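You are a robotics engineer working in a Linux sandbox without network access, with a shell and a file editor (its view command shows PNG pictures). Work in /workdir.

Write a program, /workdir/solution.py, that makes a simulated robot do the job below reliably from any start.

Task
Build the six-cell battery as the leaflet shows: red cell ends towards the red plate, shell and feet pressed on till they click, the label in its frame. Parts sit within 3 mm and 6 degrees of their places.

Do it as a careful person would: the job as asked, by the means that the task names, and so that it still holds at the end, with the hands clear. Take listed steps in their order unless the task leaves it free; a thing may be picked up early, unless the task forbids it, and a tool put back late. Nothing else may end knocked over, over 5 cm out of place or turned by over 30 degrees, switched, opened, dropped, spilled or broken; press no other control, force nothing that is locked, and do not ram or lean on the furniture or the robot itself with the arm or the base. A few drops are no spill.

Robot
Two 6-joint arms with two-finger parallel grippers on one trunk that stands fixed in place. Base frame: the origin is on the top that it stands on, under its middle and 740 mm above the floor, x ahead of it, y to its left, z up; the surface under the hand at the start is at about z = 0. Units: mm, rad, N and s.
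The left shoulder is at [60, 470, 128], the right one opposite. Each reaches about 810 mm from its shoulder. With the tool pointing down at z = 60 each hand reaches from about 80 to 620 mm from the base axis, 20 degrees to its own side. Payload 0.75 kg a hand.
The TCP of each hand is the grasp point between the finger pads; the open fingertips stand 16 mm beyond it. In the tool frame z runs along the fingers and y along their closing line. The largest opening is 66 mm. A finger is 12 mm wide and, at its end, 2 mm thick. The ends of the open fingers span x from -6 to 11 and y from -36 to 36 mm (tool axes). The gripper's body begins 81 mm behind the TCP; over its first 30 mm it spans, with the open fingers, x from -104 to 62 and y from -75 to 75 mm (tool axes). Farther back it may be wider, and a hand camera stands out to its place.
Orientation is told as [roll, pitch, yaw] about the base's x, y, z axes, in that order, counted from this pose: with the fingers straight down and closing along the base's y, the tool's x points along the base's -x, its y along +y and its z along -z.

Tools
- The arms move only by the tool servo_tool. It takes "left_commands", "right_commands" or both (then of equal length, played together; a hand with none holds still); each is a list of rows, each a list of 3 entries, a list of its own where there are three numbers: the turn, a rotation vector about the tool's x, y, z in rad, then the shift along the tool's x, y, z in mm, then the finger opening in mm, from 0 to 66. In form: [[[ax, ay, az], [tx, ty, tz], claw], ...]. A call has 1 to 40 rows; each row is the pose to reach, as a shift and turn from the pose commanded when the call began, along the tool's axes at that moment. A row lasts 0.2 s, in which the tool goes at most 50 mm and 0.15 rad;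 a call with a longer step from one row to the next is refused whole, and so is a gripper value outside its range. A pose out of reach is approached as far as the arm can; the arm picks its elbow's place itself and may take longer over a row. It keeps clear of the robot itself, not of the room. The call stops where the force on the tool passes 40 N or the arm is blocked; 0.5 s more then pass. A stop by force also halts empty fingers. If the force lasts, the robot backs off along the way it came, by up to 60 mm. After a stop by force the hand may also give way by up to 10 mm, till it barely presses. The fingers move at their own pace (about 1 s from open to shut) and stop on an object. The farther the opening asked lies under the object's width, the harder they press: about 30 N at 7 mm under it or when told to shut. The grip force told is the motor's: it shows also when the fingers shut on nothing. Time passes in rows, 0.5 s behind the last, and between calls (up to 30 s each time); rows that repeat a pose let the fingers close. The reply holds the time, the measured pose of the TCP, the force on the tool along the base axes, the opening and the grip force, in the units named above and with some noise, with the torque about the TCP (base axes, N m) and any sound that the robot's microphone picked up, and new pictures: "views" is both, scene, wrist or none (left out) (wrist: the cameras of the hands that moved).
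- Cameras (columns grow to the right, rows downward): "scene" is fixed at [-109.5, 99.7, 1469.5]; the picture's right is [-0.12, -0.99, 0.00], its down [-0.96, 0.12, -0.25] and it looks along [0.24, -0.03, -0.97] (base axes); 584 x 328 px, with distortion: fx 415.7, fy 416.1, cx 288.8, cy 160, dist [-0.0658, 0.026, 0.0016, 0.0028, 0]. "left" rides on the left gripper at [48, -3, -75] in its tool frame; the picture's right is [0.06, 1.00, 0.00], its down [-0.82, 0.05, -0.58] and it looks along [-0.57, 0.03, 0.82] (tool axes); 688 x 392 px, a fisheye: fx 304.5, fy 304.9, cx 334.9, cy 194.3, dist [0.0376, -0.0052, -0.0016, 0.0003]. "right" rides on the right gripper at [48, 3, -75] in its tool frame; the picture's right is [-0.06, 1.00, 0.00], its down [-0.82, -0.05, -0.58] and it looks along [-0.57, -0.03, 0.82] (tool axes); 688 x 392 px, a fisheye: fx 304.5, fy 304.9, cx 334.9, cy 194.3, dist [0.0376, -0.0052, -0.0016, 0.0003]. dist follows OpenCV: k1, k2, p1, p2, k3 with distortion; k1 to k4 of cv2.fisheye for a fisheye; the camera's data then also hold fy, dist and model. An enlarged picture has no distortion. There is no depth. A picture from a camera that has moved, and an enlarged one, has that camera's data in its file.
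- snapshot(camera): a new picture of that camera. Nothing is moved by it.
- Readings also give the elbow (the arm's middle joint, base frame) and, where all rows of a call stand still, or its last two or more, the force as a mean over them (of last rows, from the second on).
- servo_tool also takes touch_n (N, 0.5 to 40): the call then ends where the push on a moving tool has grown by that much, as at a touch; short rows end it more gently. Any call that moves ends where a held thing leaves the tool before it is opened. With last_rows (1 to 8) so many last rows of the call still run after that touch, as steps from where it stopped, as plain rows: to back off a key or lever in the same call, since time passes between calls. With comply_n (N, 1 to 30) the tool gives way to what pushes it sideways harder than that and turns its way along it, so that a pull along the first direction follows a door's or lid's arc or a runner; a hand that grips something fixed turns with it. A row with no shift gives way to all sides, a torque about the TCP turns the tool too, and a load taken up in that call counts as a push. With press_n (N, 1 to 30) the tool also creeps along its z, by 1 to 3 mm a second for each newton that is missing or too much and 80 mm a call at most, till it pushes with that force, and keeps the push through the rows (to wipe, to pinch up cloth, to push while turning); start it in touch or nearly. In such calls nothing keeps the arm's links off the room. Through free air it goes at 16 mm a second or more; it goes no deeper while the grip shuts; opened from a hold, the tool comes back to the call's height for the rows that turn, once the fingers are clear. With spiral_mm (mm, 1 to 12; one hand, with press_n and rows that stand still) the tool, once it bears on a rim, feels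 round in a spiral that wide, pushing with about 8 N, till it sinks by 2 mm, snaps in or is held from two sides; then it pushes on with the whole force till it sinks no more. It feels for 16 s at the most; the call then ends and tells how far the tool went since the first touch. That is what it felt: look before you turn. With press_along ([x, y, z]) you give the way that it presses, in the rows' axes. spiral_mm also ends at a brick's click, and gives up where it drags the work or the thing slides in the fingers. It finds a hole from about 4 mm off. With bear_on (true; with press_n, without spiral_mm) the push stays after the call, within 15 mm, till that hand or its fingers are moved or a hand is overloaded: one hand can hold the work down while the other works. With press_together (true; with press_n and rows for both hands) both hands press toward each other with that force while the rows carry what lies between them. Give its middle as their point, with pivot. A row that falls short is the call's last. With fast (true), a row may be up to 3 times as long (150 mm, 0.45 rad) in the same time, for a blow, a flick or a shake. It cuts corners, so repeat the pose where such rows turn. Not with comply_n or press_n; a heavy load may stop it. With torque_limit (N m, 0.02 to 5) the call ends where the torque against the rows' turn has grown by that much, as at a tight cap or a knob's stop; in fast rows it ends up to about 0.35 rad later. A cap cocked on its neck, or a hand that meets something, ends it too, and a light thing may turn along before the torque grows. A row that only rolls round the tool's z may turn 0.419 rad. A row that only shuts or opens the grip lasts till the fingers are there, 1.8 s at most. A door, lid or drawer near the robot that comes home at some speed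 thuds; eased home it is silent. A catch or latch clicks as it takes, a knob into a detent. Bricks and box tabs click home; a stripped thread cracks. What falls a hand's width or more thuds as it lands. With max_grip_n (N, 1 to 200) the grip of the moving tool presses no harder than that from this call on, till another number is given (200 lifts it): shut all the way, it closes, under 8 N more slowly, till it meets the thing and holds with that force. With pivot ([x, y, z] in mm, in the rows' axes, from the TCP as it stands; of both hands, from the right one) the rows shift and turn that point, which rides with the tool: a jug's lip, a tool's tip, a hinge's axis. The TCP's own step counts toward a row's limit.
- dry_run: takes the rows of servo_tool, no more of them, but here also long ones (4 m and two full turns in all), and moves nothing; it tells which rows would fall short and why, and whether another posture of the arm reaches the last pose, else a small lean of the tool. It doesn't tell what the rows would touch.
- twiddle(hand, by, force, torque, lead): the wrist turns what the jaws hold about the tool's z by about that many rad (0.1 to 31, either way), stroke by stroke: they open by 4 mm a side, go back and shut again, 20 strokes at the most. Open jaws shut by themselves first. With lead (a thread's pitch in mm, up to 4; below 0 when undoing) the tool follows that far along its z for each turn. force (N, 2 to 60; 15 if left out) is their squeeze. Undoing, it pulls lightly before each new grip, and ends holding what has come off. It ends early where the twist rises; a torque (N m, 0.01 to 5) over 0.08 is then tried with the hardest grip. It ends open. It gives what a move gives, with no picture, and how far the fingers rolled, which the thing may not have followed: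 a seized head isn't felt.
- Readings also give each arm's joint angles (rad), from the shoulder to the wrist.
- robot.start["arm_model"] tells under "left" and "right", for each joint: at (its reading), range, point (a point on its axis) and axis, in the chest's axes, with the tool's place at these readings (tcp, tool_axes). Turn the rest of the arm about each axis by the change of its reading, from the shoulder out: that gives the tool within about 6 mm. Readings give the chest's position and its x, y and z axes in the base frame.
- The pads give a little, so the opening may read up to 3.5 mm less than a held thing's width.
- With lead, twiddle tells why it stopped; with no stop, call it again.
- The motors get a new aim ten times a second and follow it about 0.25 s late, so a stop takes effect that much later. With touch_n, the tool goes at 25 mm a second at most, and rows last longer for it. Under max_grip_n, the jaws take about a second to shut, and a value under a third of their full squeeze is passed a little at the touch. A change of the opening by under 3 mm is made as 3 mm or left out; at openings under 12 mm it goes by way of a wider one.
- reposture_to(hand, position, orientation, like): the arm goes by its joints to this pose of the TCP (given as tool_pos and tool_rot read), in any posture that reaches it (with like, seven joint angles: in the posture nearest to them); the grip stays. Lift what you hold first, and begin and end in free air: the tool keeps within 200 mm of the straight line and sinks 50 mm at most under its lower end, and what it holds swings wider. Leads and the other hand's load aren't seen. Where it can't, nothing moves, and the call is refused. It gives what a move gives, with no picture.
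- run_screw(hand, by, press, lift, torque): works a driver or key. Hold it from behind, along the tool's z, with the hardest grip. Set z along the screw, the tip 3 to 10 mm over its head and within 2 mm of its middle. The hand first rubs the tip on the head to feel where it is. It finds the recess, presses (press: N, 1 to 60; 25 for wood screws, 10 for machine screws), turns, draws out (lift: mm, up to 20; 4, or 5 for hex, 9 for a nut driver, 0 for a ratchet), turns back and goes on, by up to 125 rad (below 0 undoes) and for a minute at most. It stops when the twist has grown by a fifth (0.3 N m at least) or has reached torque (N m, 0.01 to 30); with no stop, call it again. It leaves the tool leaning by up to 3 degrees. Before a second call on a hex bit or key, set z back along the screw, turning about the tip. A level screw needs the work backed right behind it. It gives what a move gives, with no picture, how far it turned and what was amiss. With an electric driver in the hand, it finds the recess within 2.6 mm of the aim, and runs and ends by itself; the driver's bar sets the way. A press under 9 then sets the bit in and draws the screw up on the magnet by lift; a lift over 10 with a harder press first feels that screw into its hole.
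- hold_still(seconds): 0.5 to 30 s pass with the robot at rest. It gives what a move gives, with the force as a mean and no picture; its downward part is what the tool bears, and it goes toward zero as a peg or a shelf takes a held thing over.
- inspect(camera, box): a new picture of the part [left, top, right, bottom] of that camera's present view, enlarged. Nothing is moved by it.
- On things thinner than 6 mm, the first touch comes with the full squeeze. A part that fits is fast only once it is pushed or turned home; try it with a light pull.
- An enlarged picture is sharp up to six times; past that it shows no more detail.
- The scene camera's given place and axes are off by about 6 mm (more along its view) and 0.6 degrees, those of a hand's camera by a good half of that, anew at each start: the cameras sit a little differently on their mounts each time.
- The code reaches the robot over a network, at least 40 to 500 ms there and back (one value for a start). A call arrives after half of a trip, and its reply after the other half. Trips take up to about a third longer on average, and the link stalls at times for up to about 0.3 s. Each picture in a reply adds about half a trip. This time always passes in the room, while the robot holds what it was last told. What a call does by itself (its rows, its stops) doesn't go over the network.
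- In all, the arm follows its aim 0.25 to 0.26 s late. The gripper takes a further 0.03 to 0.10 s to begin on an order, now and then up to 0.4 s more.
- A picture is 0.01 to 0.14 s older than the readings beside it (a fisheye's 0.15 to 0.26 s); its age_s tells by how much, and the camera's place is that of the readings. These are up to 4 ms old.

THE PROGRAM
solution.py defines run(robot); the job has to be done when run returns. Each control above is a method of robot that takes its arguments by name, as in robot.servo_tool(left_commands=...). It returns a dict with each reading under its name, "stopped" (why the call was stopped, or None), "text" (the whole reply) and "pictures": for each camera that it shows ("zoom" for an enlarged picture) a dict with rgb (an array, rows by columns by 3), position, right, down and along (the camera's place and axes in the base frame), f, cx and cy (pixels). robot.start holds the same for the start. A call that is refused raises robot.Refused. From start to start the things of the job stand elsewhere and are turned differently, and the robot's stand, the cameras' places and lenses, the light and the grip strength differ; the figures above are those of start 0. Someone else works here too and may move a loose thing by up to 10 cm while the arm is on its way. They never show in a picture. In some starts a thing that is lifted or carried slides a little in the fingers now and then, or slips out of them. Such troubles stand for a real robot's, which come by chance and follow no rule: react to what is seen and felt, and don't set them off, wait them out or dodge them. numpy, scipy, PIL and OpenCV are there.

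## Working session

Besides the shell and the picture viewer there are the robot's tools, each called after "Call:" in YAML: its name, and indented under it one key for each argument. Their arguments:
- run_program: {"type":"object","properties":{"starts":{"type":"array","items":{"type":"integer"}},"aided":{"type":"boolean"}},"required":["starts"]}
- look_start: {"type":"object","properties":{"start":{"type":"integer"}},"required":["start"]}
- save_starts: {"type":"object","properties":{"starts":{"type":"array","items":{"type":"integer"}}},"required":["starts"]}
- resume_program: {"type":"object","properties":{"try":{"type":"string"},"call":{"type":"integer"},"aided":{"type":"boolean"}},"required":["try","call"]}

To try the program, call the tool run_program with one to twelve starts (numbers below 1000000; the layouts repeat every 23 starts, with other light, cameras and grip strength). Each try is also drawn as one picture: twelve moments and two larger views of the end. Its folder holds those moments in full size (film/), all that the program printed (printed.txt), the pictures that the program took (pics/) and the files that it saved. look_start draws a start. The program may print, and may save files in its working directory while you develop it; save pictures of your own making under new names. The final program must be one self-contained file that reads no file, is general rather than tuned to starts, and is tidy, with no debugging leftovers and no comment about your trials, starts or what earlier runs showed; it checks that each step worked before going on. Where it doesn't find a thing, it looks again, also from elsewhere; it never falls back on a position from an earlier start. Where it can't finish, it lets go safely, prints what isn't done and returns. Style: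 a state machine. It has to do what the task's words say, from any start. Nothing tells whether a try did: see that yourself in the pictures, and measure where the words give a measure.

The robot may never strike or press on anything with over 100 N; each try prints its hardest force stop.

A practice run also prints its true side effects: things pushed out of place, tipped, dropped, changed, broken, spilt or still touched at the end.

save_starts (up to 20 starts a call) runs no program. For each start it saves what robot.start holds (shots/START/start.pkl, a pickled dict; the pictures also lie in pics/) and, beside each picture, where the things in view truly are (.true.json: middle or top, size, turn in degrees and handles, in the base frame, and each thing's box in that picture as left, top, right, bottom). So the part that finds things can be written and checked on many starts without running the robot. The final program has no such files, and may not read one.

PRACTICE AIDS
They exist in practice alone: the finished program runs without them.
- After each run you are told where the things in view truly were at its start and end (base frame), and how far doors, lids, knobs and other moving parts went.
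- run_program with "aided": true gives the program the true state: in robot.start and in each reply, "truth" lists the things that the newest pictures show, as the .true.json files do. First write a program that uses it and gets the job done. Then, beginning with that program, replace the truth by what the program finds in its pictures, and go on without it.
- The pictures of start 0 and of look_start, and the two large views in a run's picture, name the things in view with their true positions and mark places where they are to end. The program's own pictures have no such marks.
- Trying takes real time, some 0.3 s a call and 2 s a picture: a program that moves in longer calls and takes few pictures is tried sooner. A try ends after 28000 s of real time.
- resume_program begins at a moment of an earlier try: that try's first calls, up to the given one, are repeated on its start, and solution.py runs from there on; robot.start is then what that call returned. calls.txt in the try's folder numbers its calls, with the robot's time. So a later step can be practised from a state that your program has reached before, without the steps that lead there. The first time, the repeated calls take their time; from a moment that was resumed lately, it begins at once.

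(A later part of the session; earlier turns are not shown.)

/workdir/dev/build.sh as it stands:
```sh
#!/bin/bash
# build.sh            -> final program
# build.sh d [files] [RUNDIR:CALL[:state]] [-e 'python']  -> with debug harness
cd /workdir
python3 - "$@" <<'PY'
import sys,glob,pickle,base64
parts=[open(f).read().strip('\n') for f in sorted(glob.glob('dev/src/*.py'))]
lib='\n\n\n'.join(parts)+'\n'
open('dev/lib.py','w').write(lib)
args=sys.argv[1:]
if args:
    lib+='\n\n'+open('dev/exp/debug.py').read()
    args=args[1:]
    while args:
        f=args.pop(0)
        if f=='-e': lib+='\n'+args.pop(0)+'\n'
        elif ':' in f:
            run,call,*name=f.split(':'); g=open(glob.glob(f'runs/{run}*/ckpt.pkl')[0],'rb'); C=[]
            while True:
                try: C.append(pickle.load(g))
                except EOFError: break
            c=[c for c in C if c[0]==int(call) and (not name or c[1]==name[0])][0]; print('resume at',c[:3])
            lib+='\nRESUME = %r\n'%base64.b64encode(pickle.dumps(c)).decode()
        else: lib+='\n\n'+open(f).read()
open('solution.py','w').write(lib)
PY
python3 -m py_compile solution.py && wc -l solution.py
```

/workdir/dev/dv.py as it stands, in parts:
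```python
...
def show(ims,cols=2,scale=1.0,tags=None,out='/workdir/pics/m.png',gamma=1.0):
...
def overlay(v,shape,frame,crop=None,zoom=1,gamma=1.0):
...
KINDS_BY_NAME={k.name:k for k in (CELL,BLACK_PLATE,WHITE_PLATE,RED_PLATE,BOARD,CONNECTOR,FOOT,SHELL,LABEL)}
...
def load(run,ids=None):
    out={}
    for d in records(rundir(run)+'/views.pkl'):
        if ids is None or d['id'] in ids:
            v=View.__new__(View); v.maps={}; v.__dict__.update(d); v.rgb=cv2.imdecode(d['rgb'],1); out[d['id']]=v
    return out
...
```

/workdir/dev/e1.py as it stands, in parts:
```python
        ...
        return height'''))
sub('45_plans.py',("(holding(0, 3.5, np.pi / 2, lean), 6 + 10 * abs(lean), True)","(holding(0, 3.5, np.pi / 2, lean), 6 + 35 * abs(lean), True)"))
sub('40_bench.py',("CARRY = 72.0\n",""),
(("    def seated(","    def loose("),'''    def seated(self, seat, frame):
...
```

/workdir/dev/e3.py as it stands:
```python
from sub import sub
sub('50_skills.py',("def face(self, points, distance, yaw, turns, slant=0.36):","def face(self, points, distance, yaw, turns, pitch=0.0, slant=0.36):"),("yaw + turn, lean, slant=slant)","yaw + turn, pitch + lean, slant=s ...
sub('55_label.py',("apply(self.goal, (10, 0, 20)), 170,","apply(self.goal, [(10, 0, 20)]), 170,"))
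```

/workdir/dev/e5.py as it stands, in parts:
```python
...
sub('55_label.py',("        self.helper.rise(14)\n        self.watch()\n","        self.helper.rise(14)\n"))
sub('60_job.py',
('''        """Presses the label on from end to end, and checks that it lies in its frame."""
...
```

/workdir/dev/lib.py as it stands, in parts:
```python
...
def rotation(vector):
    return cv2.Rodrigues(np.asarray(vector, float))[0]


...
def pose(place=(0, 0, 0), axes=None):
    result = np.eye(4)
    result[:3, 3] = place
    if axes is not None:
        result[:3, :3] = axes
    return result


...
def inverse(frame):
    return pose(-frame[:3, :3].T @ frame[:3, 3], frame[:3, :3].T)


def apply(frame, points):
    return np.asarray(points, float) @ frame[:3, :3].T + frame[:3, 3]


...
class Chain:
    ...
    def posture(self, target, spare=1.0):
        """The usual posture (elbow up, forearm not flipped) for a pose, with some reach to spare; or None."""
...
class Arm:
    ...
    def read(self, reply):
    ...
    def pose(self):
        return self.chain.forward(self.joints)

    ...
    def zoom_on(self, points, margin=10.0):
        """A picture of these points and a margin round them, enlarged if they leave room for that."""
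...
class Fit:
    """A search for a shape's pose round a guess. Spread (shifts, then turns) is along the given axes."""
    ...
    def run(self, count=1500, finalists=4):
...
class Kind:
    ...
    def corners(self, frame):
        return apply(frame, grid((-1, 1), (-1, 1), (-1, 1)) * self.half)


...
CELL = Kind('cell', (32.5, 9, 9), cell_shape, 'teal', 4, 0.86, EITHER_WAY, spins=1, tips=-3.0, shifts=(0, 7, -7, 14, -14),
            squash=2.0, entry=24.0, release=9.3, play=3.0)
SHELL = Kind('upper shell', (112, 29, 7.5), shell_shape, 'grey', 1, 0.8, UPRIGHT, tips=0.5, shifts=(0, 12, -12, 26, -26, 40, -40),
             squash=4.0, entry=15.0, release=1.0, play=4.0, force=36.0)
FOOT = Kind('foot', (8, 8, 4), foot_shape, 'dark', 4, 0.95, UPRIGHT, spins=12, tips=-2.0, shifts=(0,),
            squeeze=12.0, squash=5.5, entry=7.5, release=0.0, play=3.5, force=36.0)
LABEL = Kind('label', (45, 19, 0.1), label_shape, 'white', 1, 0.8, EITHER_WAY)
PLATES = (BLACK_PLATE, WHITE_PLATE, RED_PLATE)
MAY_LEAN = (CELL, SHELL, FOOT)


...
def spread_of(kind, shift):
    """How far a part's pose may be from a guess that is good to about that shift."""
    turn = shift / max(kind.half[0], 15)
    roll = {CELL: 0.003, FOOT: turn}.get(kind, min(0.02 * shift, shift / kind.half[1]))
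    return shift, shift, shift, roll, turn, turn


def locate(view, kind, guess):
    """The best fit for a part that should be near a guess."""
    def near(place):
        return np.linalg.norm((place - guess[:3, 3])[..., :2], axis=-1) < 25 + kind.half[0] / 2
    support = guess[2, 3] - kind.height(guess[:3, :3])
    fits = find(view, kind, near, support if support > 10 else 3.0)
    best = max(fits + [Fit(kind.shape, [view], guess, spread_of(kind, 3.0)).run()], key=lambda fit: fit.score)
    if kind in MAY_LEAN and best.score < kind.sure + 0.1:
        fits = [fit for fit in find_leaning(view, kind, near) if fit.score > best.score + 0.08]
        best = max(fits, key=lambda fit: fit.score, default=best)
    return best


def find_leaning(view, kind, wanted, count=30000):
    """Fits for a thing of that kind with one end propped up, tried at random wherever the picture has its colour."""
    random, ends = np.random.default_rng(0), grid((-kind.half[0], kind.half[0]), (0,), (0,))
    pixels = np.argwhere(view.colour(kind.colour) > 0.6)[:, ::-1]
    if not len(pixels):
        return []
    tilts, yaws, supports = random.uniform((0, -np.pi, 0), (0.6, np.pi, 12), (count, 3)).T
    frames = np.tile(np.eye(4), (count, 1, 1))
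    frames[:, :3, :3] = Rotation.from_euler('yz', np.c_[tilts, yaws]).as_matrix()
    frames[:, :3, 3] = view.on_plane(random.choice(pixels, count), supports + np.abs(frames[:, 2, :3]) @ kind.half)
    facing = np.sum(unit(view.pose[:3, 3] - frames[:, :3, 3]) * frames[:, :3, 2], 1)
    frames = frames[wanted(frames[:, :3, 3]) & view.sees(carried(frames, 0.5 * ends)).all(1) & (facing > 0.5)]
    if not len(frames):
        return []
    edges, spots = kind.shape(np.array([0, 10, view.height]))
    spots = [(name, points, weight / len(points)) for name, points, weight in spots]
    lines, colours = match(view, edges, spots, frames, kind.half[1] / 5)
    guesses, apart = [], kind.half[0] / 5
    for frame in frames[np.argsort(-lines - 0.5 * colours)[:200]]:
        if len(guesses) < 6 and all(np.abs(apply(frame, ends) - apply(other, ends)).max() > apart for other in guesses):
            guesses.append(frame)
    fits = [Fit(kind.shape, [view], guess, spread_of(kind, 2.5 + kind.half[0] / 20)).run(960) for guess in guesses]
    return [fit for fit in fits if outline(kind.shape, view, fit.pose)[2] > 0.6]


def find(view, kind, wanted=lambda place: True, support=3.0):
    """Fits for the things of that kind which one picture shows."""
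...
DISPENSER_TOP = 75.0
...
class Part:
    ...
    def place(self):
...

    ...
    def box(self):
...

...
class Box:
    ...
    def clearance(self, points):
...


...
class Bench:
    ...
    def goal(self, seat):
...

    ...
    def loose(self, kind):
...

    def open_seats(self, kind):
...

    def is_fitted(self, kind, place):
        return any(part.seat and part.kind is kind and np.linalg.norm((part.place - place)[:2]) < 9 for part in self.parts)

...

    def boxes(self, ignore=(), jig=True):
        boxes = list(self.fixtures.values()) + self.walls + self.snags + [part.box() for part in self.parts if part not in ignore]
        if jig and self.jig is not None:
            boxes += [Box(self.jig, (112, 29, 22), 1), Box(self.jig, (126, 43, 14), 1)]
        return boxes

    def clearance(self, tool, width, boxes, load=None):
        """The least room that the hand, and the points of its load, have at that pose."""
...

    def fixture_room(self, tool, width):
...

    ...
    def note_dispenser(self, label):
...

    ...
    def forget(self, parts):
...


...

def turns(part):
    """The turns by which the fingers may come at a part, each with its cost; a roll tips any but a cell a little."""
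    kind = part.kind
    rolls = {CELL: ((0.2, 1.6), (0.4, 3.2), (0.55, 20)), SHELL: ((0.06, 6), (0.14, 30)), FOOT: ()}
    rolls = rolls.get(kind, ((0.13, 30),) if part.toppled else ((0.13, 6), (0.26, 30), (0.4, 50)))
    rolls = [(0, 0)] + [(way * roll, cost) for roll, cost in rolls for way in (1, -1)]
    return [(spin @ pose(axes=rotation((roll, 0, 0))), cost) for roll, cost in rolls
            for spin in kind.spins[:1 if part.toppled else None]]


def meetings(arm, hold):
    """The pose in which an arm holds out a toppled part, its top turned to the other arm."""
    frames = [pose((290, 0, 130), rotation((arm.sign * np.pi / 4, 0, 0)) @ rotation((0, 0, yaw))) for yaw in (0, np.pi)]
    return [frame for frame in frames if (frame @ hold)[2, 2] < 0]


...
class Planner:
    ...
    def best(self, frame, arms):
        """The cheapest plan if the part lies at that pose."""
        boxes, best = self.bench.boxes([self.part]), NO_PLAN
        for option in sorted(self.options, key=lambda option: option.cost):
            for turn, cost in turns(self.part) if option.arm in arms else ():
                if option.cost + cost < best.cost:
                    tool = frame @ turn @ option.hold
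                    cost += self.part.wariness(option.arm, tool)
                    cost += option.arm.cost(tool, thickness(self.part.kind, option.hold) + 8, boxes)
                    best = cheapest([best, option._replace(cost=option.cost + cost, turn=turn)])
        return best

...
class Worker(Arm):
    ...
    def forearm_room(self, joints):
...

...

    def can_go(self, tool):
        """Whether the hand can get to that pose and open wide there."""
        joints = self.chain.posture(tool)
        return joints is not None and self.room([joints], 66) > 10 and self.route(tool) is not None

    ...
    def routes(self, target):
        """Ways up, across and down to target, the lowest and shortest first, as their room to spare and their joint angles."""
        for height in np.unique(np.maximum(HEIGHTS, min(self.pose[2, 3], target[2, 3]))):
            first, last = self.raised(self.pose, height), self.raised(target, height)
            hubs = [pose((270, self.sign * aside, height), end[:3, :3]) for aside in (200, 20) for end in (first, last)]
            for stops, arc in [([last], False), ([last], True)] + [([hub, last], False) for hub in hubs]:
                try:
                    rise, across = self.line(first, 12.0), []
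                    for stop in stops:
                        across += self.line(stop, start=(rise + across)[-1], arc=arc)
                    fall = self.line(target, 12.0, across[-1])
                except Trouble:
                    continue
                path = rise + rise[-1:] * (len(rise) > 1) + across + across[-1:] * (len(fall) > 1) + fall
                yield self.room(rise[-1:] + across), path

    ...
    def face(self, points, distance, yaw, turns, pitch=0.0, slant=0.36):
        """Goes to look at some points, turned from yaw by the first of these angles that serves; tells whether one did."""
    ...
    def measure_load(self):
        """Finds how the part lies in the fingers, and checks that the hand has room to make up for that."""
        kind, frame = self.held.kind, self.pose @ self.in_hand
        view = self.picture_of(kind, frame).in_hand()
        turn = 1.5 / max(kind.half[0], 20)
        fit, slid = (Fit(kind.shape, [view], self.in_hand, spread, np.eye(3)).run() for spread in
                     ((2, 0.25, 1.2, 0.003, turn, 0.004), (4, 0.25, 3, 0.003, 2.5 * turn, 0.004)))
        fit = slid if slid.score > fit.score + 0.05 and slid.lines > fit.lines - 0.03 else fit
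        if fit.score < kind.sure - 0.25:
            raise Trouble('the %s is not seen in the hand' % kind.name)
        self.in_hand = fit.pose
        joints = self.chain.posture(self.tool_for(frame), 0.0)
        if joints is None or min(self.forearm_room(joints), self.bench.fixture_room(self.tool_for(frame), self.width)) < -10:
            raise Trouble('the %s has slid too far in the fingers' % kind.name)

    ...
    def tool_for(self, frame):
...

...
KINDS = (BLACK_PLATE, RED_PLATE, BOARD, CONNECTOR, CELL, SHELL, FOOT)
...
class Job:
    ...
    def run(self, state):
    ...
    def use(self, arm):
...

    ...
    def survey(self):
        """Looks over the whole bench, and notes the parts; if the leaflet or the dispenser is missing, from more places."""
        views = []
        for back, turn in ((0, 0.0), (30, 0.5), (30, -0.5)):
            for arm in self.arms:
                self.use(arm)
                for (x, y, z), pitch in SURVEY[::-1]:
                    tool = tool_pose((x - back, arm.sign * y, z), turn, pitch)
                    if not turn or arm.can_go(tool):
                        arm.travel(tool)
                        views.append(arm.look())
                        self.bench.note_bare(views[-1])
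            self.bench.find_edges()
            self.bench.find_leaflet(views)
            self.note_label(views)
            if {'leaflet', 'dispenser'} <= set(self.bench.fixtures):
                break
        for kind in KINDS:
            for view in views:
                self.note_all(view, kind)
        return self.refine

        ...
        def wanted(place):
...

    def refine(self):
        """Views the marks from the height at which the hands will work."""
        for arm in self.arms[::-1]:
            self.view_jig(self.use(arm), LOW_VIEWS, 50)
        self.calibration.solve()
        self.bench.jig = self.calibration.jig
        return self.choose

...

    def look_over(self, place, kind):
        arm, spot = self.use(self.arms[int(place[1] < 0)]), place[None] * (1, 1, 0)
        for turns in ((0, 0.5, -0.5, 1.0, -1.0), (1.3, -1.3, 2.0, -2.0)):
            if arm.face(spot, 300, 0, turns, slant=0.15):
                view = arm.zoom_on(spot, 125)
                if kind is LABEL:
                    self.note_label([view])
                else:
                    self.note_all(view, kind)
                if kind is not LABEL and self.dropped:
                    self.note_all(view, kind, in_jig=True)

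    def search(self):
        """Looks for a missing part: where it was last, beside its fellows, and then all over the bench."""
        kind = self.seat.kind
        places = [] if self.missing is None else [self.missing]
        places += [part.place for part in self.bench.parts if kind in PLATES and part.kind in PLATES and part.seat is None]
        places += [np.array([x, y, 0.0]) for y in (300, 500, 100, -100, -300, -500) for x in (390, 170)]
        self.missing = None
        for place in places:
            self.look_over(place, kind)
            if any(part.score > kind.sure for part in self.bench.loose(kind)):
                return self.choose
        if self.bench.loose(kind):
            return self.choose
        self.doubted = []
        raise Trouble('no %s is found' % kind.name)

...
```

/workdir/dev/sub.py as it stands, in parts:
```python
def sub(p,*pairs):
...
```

```bash
cd /workdir/dev; python3 - <<'E'
from sub import sub
sub('40_bench.py',(("    def is_fitted(","    def boxes("),'''    def is_fitted(self, kind, places):
        fitted = [part.place for part in self.parts if part.seat and part.kind is kind]
        return np.any([np.linalg.norm((places - place)[..., :2], axis=-1) < 9 for place in fitted], 0)

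    def in_jig(self, places):
        return (np.abs(apply(inverse(self.jig), places)[..., :2]) < (128, 45)).all(-1)

    def may_lie(self, kind, places):
        """Whether a part of that kind could lie loose there."""
        free = np.all([box.clearance(places) + box.margin > 3 for box in self.fixtures.values()], 0)
        return free & (self.top.clearance(places) < 0) & ~self.is_fitted(kind, places)

'''))
sub('45_plans.py',(("def turns(part):","def meetings("),'''def turns(part, frame):
    """The turns by which the fingers may come at a part, each with its cost; a roll tips any but a cell a little."""
    kind = part.kind
    if kind is FOOT:
        return [(spin, 25 * abs((frame @ spin)[2, 1])) for spin in kind.spins]
    rolls = {CELL: ((0.2, 1.6), (0.4, 3.2), (0.55, 20)), SHELL: ((0.06, 6), (0.14, 30))}
    rolls = rolls.get(kind, ((0.13, 30),) if part.toppled else ((0.13, 6), (0.26, 30), (0.4, 50)))
    rolls = [(0, 0)] + [(way * roll, cost) for roll, cost in rolls for way in (1, -1)]
    return [(spin @ pose(axes=rotation((roll, 0, 0))), cost) for roll, cost in rolls
            for spin in kind.spins[:1 if part.toppled else None]]


'''),("in turns(self.part) if","in turns(self.part, frame) if"))
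sub('50_skills.py',("for aside in (200, 20) for end","for aside in (200, 20, 330) for end"),
("""        joints = self.chain.posture(self.tool_for(frame), 0.0)
        if joints is None or min(self.forearm_room(joints), self.bench.fixture_room(self.tool_for(frame), self.width)) < -10:
""","""        if self.leeway(self.tool_for(frame)) < min(self.leeway(self.pose), 0) - 10:
"""),
("""    def can_go(self, tool):""",'''    def leeway(self, tool):
        """The room between the arm and the fixtures at that pose."""
        joints = self.chain.posture(tool, 0.0)
        return -np.inf if joints is None else min(self.forearm_room(joints), self.bench.fixture_room(tool, self.width))

    def can_go(self, tool):'''))
sub('60_job.py',(("        for kind in KINDS:\n","    def refine("),'''        for label in self.bench.loose(LABEL):
            self.note_label(self.look_over(label.place))
        for kind in KINDS:
            self.note_all(views, kind)
        return self.refine

    def look_over(self, place, margin=125):
        """Pictures of the bench round a place, from two sides."""
        arm, spot = self.use(self.arms[int(place[1] < 0)]), place[None] * (1, 1, 0)
        return [arm.zoom_on(spot, margin) for turns in ((0, 0.5, -0.5, 1.0, -1.0), (1.3, -1.3, 2.0, -2.0))
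                if arm.face(spot, 300, 0, turns, slant=0.15)]

    def note_label(self, views):
        """Notes the label, and the dispenser under it."""
        fits = [fit for view in views
                for fit in find(view, LABEL, lambda place: self.bench.top.clearance(place) < 0, DISPENSER_TOP)]
        best = max(fits, key=lambda fit: fit.score, default=None)
        if best is not None and best.score > LABEL.sure:
            self.bench.forget(self.bench.loose(LABEL))
            self.bench.note(LABEL, best)
            self.bench.note_dispenser(best.pose)

    def doubts(self, kind, place):
        """How often a part of that kind was sought there in vain."""
        return sum(other is kind and np.linalg.norm(where - place) < 15 for other, where in self.doubted)

    def note_all(self, views, kind):
        """Notes the loose parts of a kind that some pictures show; a dropped one may also lean, or lie on the jig."""
        def anywhere(places):
            return self.bench.may_lie(kind, places)

        def on_bench(places):
            return anywhere(places) & ~self.bench.in_jig(places)

        def note(fits, wanted, lenience=0.0):
            for fit in fits:
                if wanted(fit.pose[:3, 3]) and fit.score > kind.sure + (0.1 * self.doubts(kind, fit.pose[:3, 3]) or -lenience):
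                    self.bench.note(kind, fit)
        for view in views:
            note(find(view, kind, on_bench), on_bench, 0.15)
            if self.dropped:
                note(find(view, kind, self.bench.in_jig, 22.0), anywhere)
                note([Fit(kind.shape, [view], self.bench.goal(seat), spread_of(kind, 2.0)).run()
                      for seat in self.bench.open_seats(kind)], anywhere)
                note(find_leaning(view, kind, anywhere), anywhere)

'''),
(("    def look_over(self, place, kind):","    def search("),''),
("""            self.look_over(place, kind)
""","""            if kind is LABEL:
                self.note_label(self.look_over(place))
            else:
                self.note_all(self.look_over(place, max(125, 1.6 * kind.half[0])), kind)
"""),
("""        self.doubted = []
        raise""","""        self.doubted, self.dropped = [], True
        raise"""))
sub('35_parts.py',("MAY_LEAN = (CELL, SHELL, FOOT)\n",""),("if kind in MAY_LEAN and best.score <","if best.score <"),
("""    if not len(pixels):
        return []
    tilts""","""    if kind not in (CELL, SHELL, FOOT) or not len(pixels):
        return []
    tilts"""))
E
cd ..; dev/build.sh; grep -n "may_lie\|is_fitted\|note_all\|look_over" dev/lib.py dev/t71.py dev/t82.py; cat dev/t71.py; cat dev/t82.py
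```

```text
2318 solution.py
dev/lib.py:1213:    def is_fitted(self, kind, places):
dev/lib.py:1220:    def may_lie(self, kind, places):
dev/lib.py:1223:        return free & (self.top.clearance(places) < 0) & ~self.is_fitted(kind, places)
dev/lib.py:1966:            self.note_label(self.look_over(label.place))
dev/lib.py:1968:            self.note_all(views, kind)
dev/lib.py:1971:    def look_over(self, place, margin=125):
dev/lib.py:1991:    def note_all(self, views, kind):
dev/lib.py:1994:            return self.bench.may_lie(kind, places)
dev/lib.py:2046:                self.note_label(self.look_over(place))
dev/lib.py:2048:                self.note_all(self.look_over(place, max(125, 1.6 * kind.half[0])), kind)
dev/lib.py:2080:        if fit.score < kind.sure or self.bench.is_fitted(kind, fit.pose[:3, 3]):
# real state machine on a kinematic stand-in: t71.py first last [maxmove]
from t24 import *
import lib, io, contextlib, traceback
class V0:
    def in_hand(s): return s
class Fit0:
    def __init__(s,shape,views,guess,*a): s.pose=guess; s.score=1.2; s.lines=.7; s.colours=1.
    def run(s,*a): return s
lib.Fit=Fit0; lib.locate=lambda v,k,g:Fit0(0,0,g); lib.rating=lambda shape,v,f:0 if shape is LABEL.shape else 1.2
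S=dict(worst={},rows=0)
def follow(s,path,free=True):
    for j in path:
        T=s.chain.forward(j); pts=hand_points(T,s.width)
        for n,b in list(s.bench.fixtures.items())+[('wall',w) for w in s.bench.walls]+[('fellow',b) for b in hand_boxes(s.fellow.pose)]:
            c=b.clearance(pts).min()+b.margin*(n not in('trunk','left base','right base'))
            if c<0 and not (n=='overhang' and S['state']=='take_label') and not (n=='fellow' and S['state'] in('hand_over','lay_label')): k=(n,S['state']); S['worst'][k]=min(S['worst'].get(k,0),round(c))
    s.joints=path[-1].copy(); S['rows']+=len(path); s.sounds+='snap'*(S['state']=='click')
def grip(s,o,*a): s.claw=float(np.clip(o,0,66)); s.width=max(s.claw,0 if s.held is None or s.held.kind is LABEL else thickness(s.held.kind,inverse(s.in_hand)))
Arm.follow=follow; Arm.grip=grip; Arm.push=lambda s,*a:None; Worker.picture_of=lambda s,*a:V0(); Worker.grips=lambda s,*a:True
Arm.zoom_on=lambda s,*a:V0()
def search(J):
    for p in S['all']:
        if p not in J.bench.parts and p.kind is J.seat.kind: J.bench.parts.append(p)
    J.missing=None; S['log'].append('search'); return J.choose
Job.search=search
def attempt(J,step):
    S['state']=step.__name__
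    if step.__name__ in('relay','hand_over'): S['n'][step.__name__]=S['n'].get(step.__name__,0)+1
    try: return step()
    except Trouble as t:
        S['log'].append('%s %s@%d,%d: %s <%s'%(step.__name__,J.part.kind.name,*J.part.place[:2],t,'.'.join(f.name for f in traceback.extract_tb(t.__traceback__)[2:-1])))
Job.attempt=attempt
def make(seed,most=100):
    n=seed%23; J=world(n); B=J.bench; R=np.random.default_rng(seed)
    if len(B.loose(FOOT))<2: B.parts.append(Part(FOOT,flat_pose(40,-276,4,0),1.2))
    for a in J.arms:
        a.chain=a.model.corrected(R.normal(size=6)*[.015,.005,.01,.05,.03,.04],R.normal(size=3)*[3,3,1]); a.joints=a.chain.posture(a.parking); a.force=np.zeros(3)
    for p in B.parts:
        if p.kind in PLATES or p.kind is LABEL or seed<23: continue
        for k in range(30):
            r,a=most*np.sqrt(R.random()),R.random()*7; T=shifted(p.pose,(r*np.cos(a),r*np.sin(a),0)); T[:3,:3]=rotation((0,0,R.random()*7))@T[:3,:3]
            pts=apply(T,grid(np.linspace(-1,1,9),(-1,1),(0,))*p.kind.half)
            d=min(np.linalg.norm((T[:3,3]-a.chain.shoulder)[:2]) for a in J.arms)
            if min(b.clearance(pts).min()+b.margin for b in B.boxes([p]))>18 and 145<d<610 and 25<T[0,3]<590 and np.linalg.norm(T[:2,3])>110 and B.top.clearance(pts).max()<-15: p.pose=T; break
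    S.update(worst={},log=[],n={},all=list(B.parts),rows=0); return J
if __name__=='__main__':
  for seed in range(int(sys.argv[1]),int(sys.argv[2])):
    J=make(seed); t=time.time(); o=io.StringIO()
    with contextlib.redirect_stdout(o):
        try: J.run(J.choose)
        except Exception: print('CRASH',traceback.format_exc()[-400:])
    L=S['log']; U=list(dict.fromkeys(L))
    print(seed,'OK' if 'is built' in o.getvalue() else 'FAIL '+o.getvalue()[:300].split('\n')[0],S['n'],S['worst'] or '','%.0fs'%(time.time()-t),*['\n     %dx %s'%(L.count(u),u) for u in U[:5]],flush=True)
# t71 with injected troubles: t82.py first last rate
from t71 import *
RATE=float(sys.argv[3]); Q=np.random.default_rng(int(sys.argv[1]))
f0=Arm.follow
def follow2(s,path,free=True):
    if Q.random()<RATE/10:
        k=Q.integers(len(path)); f0(s,path[:k+1]); raise Trouble('injected stop')
    f0(s,path)
Arm.follow=follow2
class Fit1(Fit0):
    def __init__(s,shape,views,guess,*a):
        Fit0.__init__(s,shape,views,guess)
        if Q.random()<RATE and S['state'] not in ('lay_label','smooth_label'): s.score=0.3
        elif Q.random()<RATE and S['state'] in('insert','relay'): s.pose=guess@pose((Q.normal()*3,0,0),rotation((0,Q.normal()*.15,0)))
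lib.Fit=Fit1; lib.locate=lambda v,k,g:Fit1(0,0,g)
def search2(J):
    for p in S['all']:
        if p not in J.bench.parts and p.kind is J.seat.kind:
            if p.pose[2,3]>30 and p.kind is not LABEL and J.bench.seated(J.seat,p.pose) is None: p.pose=S['home'][id(p)]
            if p.kind is LABEL: p.pose=S['home'][id(p)]
            J.bench.parts.append(p)
    J.missing=None; return J.choose
Job.search=search2
d0=Arm.descend
Arm.descend=lambda s,*a:d0(s,*a)+4.5*(S['state']=='feel')
for seed in range(int(sys.argv[1]),int(sys.argv[2])):
    J=make(seed); t=time.time(); o=io.StringIO(); S['home']={id(p):p.pose.copy() for p in S['all']}
    with contextlib.redirect_stdout(o):
        try: J.run(J.choose)
        except Exception: print('CRASH',traceback.format_exc()[-600:])
    L=S['log']; U=list(dict.fromkeys(L)); ok='is built' in o.getvalue()
    print(seed,'OK' if ok else 'FAIL '+o.getvalue().split('\n')[0],len(L),S['n'],S['worst'] or '','%.0fs'%(time.time()-t),*['\n     %dx %s'%(L.count(u),u) for u in U if L.count(u)>2 or ('injected' not in u and 'not seen' not in u and 'not where' not in u)][:6],flush=True)
```

```bash
cd /workdir/dev; cat > t94.py <<'E'
# locate regression on stored views, and false leaning cells on the jig
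from dv import *
import time,os
for run in sorted(glob.glob('/workdir/runs/040_*'))[int(sys.argv[1])::2]:
    run=os.path.basename(run); F=fits(run)
    L=[f for f in F if f['caller']=='locate' and f['kind'] in('cell','upper shell','foot')]
    C=[f for f in F if f['caller']=='check' and f['kind']=='cell']
    V=load(run,[f['ids'][0] for f in L]+[f['ids'][-1] for f in C]); out=[]
    for f in L:
        k=KINDS_BY_NAME[f['kind']]; v=V[f['ids'][0]]; r=locate(v,k,f['pose'])
        d=np.abs(k.corners(r.pose).mean(0)-k.corners(f['pose']).mean(0)).max(); tilt=np.degrees(np.arccos(min(1,abs(r.pose[2,2]))))
        if d>1 or tilt>4 or r.score<k.sure+0.1: out.append('%s v%d %.2f->%.2f d%.1f tilt %.0f'%(k.name,v.id,f['score'],r.score,d,tilt))
    print(run,len(L),out)
    fitted=[]; out=[]
    for f in C:
        v=V[f['ids'][-1]]; fitted.append(f['pose'][:3,3])
        w=lambda p:~np.any([np.linalg.norm((p-q)[...,:2],axis=-1)<9 for q in fitted],0)&(np.abs(apply(inverse(v.jig),p)[...,:2])<(128,45)).all(-1)
        R=[r for r in find_leaning(v,CELL,w) if w(r.pose[:3,3])]
        out.append('%.2f'%max([r.score for r in R],default=0))
    print('    false leaning',out,flush=True)
E
(OMP_NUM_THREADS=1 python3 t94.py 0 > /tmp/a.txt 2>&1 &  OMP_NUM_THREADS=1 python3 t94.py 1 > /tmp/b.txt 2>&1; wait); cat /tmp/a.txt /tmp/b.txt; ls ../runs/041_start106/pics | grep png | grep "^7[3-6]" | tr '\n' ' '; sed -n 745,765p ../runs/041_start106/calls.txt
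```

```text
040_start74 9 ['upper shell v112 1.14->1.20 d1.2 tilt 1']
    false leaning ['0.00', '0.80', '0.79', '0.90', '0.00', '0.74']
040_start83 11 ['cell v87 1.09->1.14 d0.3 tilt 8', 'cell v91 1.12->1.14 d0.6 tilt 8', 'cell v111 0.10->0.56 d36.7 tilt 20', 'upper shell v119 1.18->1.23 d0.1 tilt 4']
    false leaning ['0.00', '0.00', '0.92', '0.89', '0.75', '0.77']
040_start88 9 ['cell v104 1.28->1.29 d0.0 tilt 5']
    false leaning ['0.00', '0.00', '0.92', '0.89', '0.75', '0.83']
040_start91 10 ['cell v104 1.17->1.18 d2.8 tilt 8', 'cell v109 1.11->1.15 d0.2 tilt 19']
    false leaning ['0.00', '0.00', '0.87', '0.00', '0.72', '0.00', '0.66']
040_start78 9 []
    false leaning ['0.00', '0.00', '0.91', '0.90', '0.88', '0.00']
040_start87 9 ['cell v126 1.15->1.16 d0.1 tilt 7']
    false leaning ['0.00', '0.00', '0.89', '0.78', '0.83', '0.73']
040_start90 12 ['cell v91 0.03->0.36 d38.7 tilt 36']
    false leaning ['0.00', '0.74', '0.00', '0.86', '0.94', '0.78']
040_start93 10 ['cell v119 1.19->1.21 d1.7 tilt 5', 'cell v124 0.03->0.30 d38.7 tilt 49']
    false leaning ['0.00', '0.84', '0.87', '0.79', '0.57', '0.77']
732_zoom.png 735_zoom.png 747_zoom.png 750_zoom.png 763_zoom.png 766_zoom.png 745 1546.9 s inspect
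746 1552.9 s servo_tool
747 1556.3 s servo_tool
748 1557.4 s servo_tool
749 1557.6 s inspect
750 1560.4 s servo_tool
751 1561.5 s servo_tool
752 1561.7 s inspect
753 1567.2 s servo_tool
754 1568.3 s servo_tool
755 1568.5 s inspect
756 1574.2 s servo_tool
757 1575.3 s servo_tool
758 1575.5 s inspect
759 1580.1 s servo_tool
760 1581.2 s servo_tool
761 1581.4 s inspect
762 1586.8 s servo_tool
763 1588.0 s servo_tool
764 1588.2 s inspect
765 1593.0 s servo_tool
```

```bash
cd /workdir/dev; cat > t95.py <<'E'
from dv import *
import time,os
ims=[];tags=[]
for run in ['040_start83','040_start90','040_start78']:
    F=fits(run)
    C=[f for f in F if f['caller']=='check' and f['kind']=='cell']
    V=load(run,[f['ids'][-1] for f in C]); fitted=[]
    for f in C:
        v=V[f['ids'][-1]]; fitted.append(f['pose'][:3,3])
        w=lambda p:~np.any([np.linalg.norm((p-q)[...,:2],axis=-1)<9 for q in fitted],0)&(np.abs(apply(inverse(v.jig),p)[...,:2])<(128,45)).all(-1)
        R=[r for r in find_leaning(v,CELL,w) if w(r.pose[:3,3]) and r.score>0.85]
        if R:
            r=max(R,key=lambda r:r.score); print(run,v.id,round(r.score,2),round(r.lines,2),round(r.colours,2),apply(inverse(v.jig),r.pose[:3,3]),np.degrees(np.arcsin(r.pose[2,0])).round())
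            ims.append(overlay(v,CELL.shape,r.pose)); tags.append(v.id)
show(ims,4,0.55,tags)
E
OMP_NUM_THREADS=1 python3 t95.py
```

```text
040_start83 100 0.92 0.65 0.64 [56.4   6.08 14.39] -1.0
040_start83 105 0.89 0.63 0.56 [ 58.21 -12.82  27.31] 5.0
040_start90 112 0.86 0.45 0.86 [83.36 15.85  9.3 ] 4.0
040_start90 117 0.94 0.68 0.53 [-14.22   5.55  14.13] 0.0
040_start78 99 0.91 0.69 0.53 [57.85 10.78 28.76] -1.0
040_start78 104 0.9 0.62 0.58 [-8.74  6.13 11.68] 4.0
040_start78 109 0.88 0.55 0.67 [-13.94   7.33  13.92] -0.0
```

View /workdir/pics/m.png

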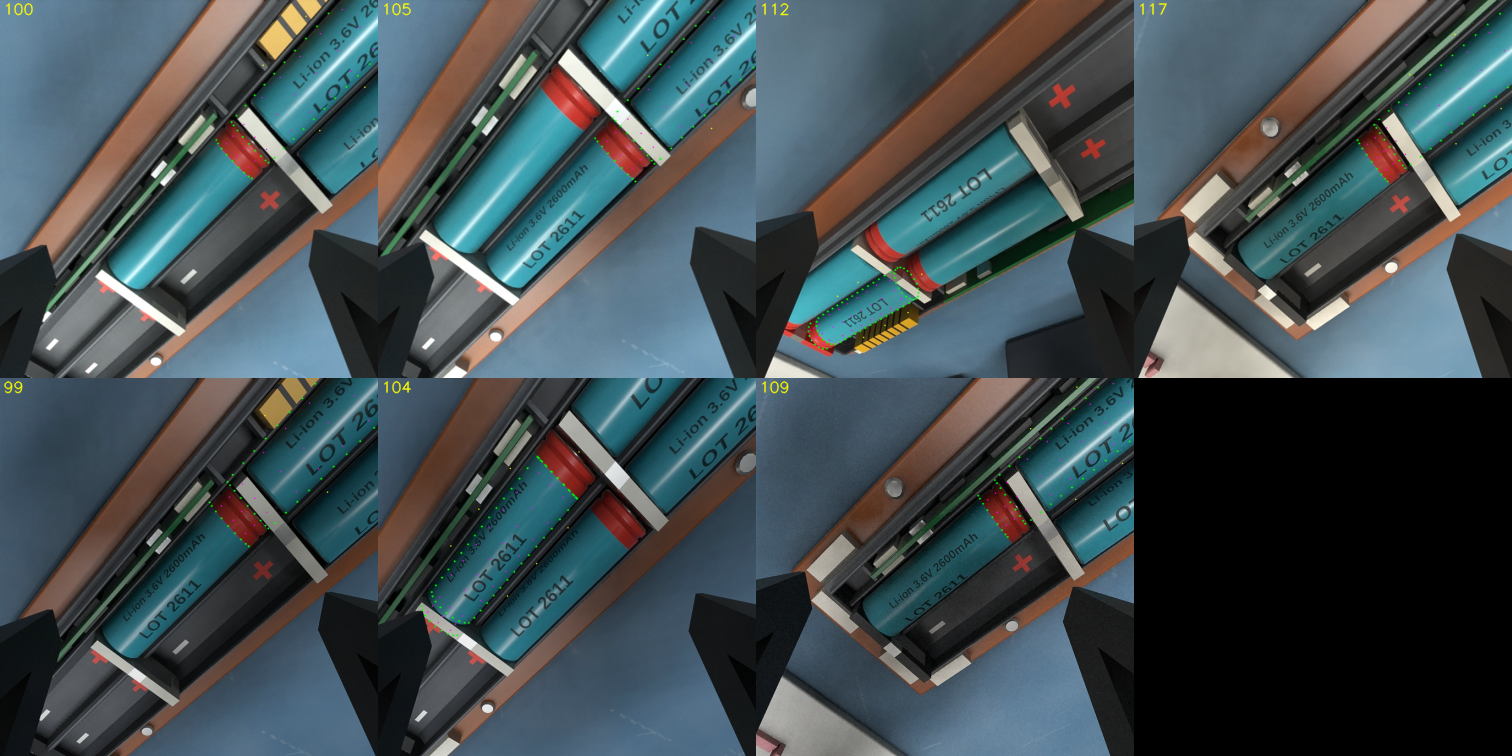

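```bash
cd /workdir/dev; python3 - <<'E'
from sub import sub
sub('40_bench.py',(("    def is_fitted(","    def in_jig("),'''    def is_fitted(self, kind, places):
        """Whether these places are taken by a part of that kind which is in its seat already."""
        return np.any([(np.linalg.norm((places - part.place)[..., :2], axis=-1) < 9) | (part.box().clearance(places) < 2)
                       for part in self.parts if part.seat and part.kind is kind], 0)

'''))
E
cd ..; dev/build.sh; cd dev; (OMP_NUM_THREADS=1 timeout 560 python3 t71.py 0 12 > /tmp/a.txt 2>&1 &  OMP_NUM_THREADS=1 timeout 560 python3 t71.py 12 23 > /tmp/b.txt 2>&1; wait); cat /tmp/a.txt /tmp/b.txt; sed -n 715,745p ../runs/041_start106/calls.txt | awk '{printf "%s:%s ",$1,$4}'
```

```text
2319 solution.py
0 OK {'relay': 2}  23s
1 OK {'relay': 2}  39s
2 OK {'relay': 1}  25s
3 OK {'relay': 1}  28s
4 OK {'relay': 1}  21s
5 OK {'relay': 2}  43s
6 OK {'relay': 3, 'hand_over': 1} {('right base', 'fetch'): -1} 32s
7 OK {'relay': 2, 'hand_over': 1}  37s
8 OK {'relay': 1}  29s
9 OK {'relay': 3} {('right base', 'fetch'): -3, ('right base', 'relay'): 0} 36s
10 OK {'relay': 1}  36s
11 OK {'relay': 1}  28s
12 OK {'relay': 1}  26s
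13 OK {}  22s
14 OK {'relay': 2}  24s
15 OK {'relay': 1}  29s
16 OK {'relay': 1}  22s
17 OK {'relay': 2}  43s
18 OK {'relay': 2}  31s
19 OK {'relay': 2}  31s
20 OK {}  21s
21 OK {'relay': 2} {('leaflet', 'fetch'): 0, ('stand', 'fetch'): -1} 39s
22 OK {'relay': 2}  30s
715:inspect 716:servo_tool 717:servo_tool 718:inspect 719:servo_tool 720:servo_tool 721:inspect 722:servo_tool 723:servo_tool 724:inspect 725:servo_tool 726:servo_tool 727:inspect 728:servo_tool 729:servo_tool 730:inspect 731:servo_tool 732:servo_tool 733:inspect 734:servo_tool 735:servo_tool 736:inspect 737:servo_tool 738:servo_tool 739:inspect 740:servo_tool 741:servo_tool 742:inspect 743:servo_tool 744:servo_tool 745:inspect 
```

```bash
cd /workdir; sed -n 670,716p runs/041_start106/calls.txt | awk '{printf "%s:%s:%s ",$1,$2,$4}'; echo; ls runs/041_start106/pics | grep png | grep "^7[0-6]\|^6[6-9]" | tr '\n' ' '; echo; sed -n 312,334p runs/042_start106/log.txt
```

```text
670:1388.0:servo_tool 671:1389.6:servo_tool 672:1390.7:servo_tool 673:1392.8:servo_tool 674:1394.5:servo_tool 675:1394.7:inspect 676:1398.8:servo_tool 677:1399.9:servo_tool 678:1400.1:inspect 679:1402.4:servo_tool 680:1406.6:servo_tool 681:1408.0:servo_tool 682:1409.5:servo_tool 683:1411.1:servo_tool 684:1412.6:servo_tool 685:1414.4:servo_tool 686:1419.9:servo_tool 687:1425.9:servo_tool 688:1427.6:servo_tool 689:1427.8:inspect 690:1429.9:servo_tool 691:1433.2:servo_tool 692:1433.4:inspect 693:1435.1:servo_tool 694:1436.8:servo_tool 695:1438.1:servo_tool 696:1440.1:servo_tool 697:1441.4:servo_tool 698:1442.7:servo_tool 699:1444.6:servo_tool 700:1446.9:servo_tool 701:1451.1:servo_tool 702:1452.1:reposture_to 703:1455.5:servo_tool 704:1457.4:servo_tool 705:1457.6:inspect 706:1463.0:servo_tool 707:1464.1:servo_tool 708:1464.3:inspect 709:1470.1:servo_tool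 710:1472.7:servo_tool 711:1474.4:servo_tool 712:1474.6:inspect 713:1480.0:servo_tool 714:1481.1:servo_tool 715:1481.3:inspect 716:1486.8:servo_tool 
668_zoom.png 671_zoom.png 679_zoom.png 691_zoom.png 694_zoom.png 704_zoom.png 709_zoom.png 719_zoom.png 732_zoom.png 735_zoom.png 747_zoom.png 750_zoom.png 763_zoom.png 766_zoom.png 
#681 t1286 cpu78 press cell [-70. -15.]
    grip l 12 -> 12.0
    settle l [0.1 0.2 0.4 0.1 -0. -0.1] #683
    descend [-0.3 0.6 -0.3] F [-1.6 3.3 -0.7] #686
#687 t1298 cpu78 fetch upper shell [0. 0.5]
    plan right 0.1 at [447.2 -295.6 6.1] hold [0. 0. 0.5] lean 0.00 roll 0.00 
    fit locate v[112] 1.14 (0.75 0.87) moved [1.2 1.1 2.7 1.5 2.9 -1.6] vs truth [-1.5 -4.1 -6.2] tilt 3
    plan right 0.1 at [447.5 -294.1 8.8] hold [0. 0. 0.5] lean 0.00 roll 0.00 
    fit fetch v[112, 113] 1.05 (0.68 0.74) moved [0.2 -0.2 0. 0.3 0. -0. ] each ['1.13', '0.97'] vs truth [-1.2 -4.1 -6.2] tilt 3
    settle r [-0.6 0.3 -0.9 0.2 -0. -0. ] #698
    settle r [-0.7 -0.2 -0.2 0.1 0.2 0.1] #700
    grip r 0 -> 57.4
#702 t1328 cpu80 insert upper shell [0. 0.5]
    fit measure_load v[114] 0.97 (0.73 0.48) moved [-0. 0. -0.6 0. -0.3 -0.1]
    fit measure_load v[114] 0.97 (0.73 0.48) moved [-0. 0. -0.6 0. -0.3 -0.1]
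    settle r [-0.3 0. 0.7 -0. 0.1 -0.1] #706
    descend [-0.2 -0.1 0.5] F [0. -0.1 1.3] #710
    grip r 63.4 -> 63.4
#712 t1346 cpu82 check upper shell [0. 0.5]
    fit check v[115, 116] 1.06 (0.67 0.77) moved [-0.1 0.1 1. 0.8 0.3 -0.1] each ['0.96', '1.16'] vs truth [-1. -3.1 -2.5] tilt 0
#717 t1351 cpu82 click upper shell [0. 0.5]
    grip r 0 -> 0.0
    settle r [-0.2 -0.3 -1. -0.2 0.1 -0. ] #720
```

```bash
cd /workdir; cat > dev/exp/after_slip.py <<'E'
_begin = begin
def begin(robot):
    job, state = _begin(robot)
    for a in job.arms: a.read(robot.start); a.synced = False
    job.failed = 'insert'
    return job, job.recover
E
dev/build.sh d dev/exp/after_slip.py 042_start106:702:insert
```

```text
resume at (702, 'insert', 114)
2444 solution.py
```

Call:
resume_program:
  try: "041_start106"
  call: 701
  aided: true

```text
start 106: the program ran to its end; ended at 1926 s after 264 calls; force stops 0; side effects: none; picture: runs/043_start106/film.png
truly, at the start (base frame, mm): round cell middle [62.0, 99.0, 9.0], turned 128.0 degrees; round cell middle [360.0, 21.0, 12.0], turned -71.0 degrees; round cell middle [466.0, 56.0, 9.0], turned 116.0 degrees; round cell middle [401.0, 343.0, 9.0], turned -40.0 degrees; round cell middle [281.0, 66.0, 15.0], turned -151.0 degrees; round cell middle [147.0, -82.0, 9.0], turned 105.0 degrees; black contact plate middle [391.0, 143.0, 15.0], turned -92.0 degrees; white contact plate middle [395.0, 242.0, 15.0], turned -92.0 degrees; white contact plate middle [390.0, 93.0, 15.0], turned -92.0 degrees; red contact plate middle [393.0, 192.0, 15.0], turned -92.0 degrees; green protection board middle [338.0, -591.0, 9.0], turned 150.0 degrees; yellow connector middle [291.0, -309.0, 15.0], turned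 113.0 degrees; rating label middle [429.0, -93.0, 75.0], turned -107.0 degrees; upper shell middle [449.0, -290.0, 15.0], turned 37.0 degrees; rubber foot middle [137.0, -169.0, 4.0], turned 92.0 degrees; rubber foot middle [199.0, -175.0, 4.0], turned -24.0 degrees
truly, at the end (base frame, mm): round cell middle [259.0, -172.0, 19.0], turned -90.0 degrees; round cell middle [281.0, -31.0, 19.0], turned -90.0 degrees; round cell middle [259.0, -101.0, 19.0], turned -90.0 degrees; round cell middle [281.0, -171.0, 19.0], turned -90.0 degrees; black contact plate middle [270.0, 5.0, 19.0], turned -90.0 degrees; white contact plate middle [270.0, -65.0, 19.0], turned -90.0 degrees; white contact plate middle [270.0, -135.0, 19.0], turned 91.0 degrees; red contact plate middle [270.0, -206.0, 19.0], turned 90.0 degrees; rating label middle [275.0, -101.0, 32.0], turned 0.0 degrees; upper shell middle [275.0, -100.0, 26.0], turned 90.0 degrees; rubber foot middle [275.0, -10.0, 36.0], turned 134.0 degrees; rubber foot middle [275.0, -190.0, 36.0], turned 8.0 degrees; parts board middle [311.0, -379.0, 6.0], turned -97.0 degrees; parts board middle [320.0, 171.0, 7.0], turned -92.0 degrees; lower shell middle [275.0, -100.0, 15.0], turned -90.0 degrees; leaflet middle [584.0, 200.0, 133.0], turned -90.0 degrees
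The battery is built
calls 966 t 1925.5 cpu 27
```

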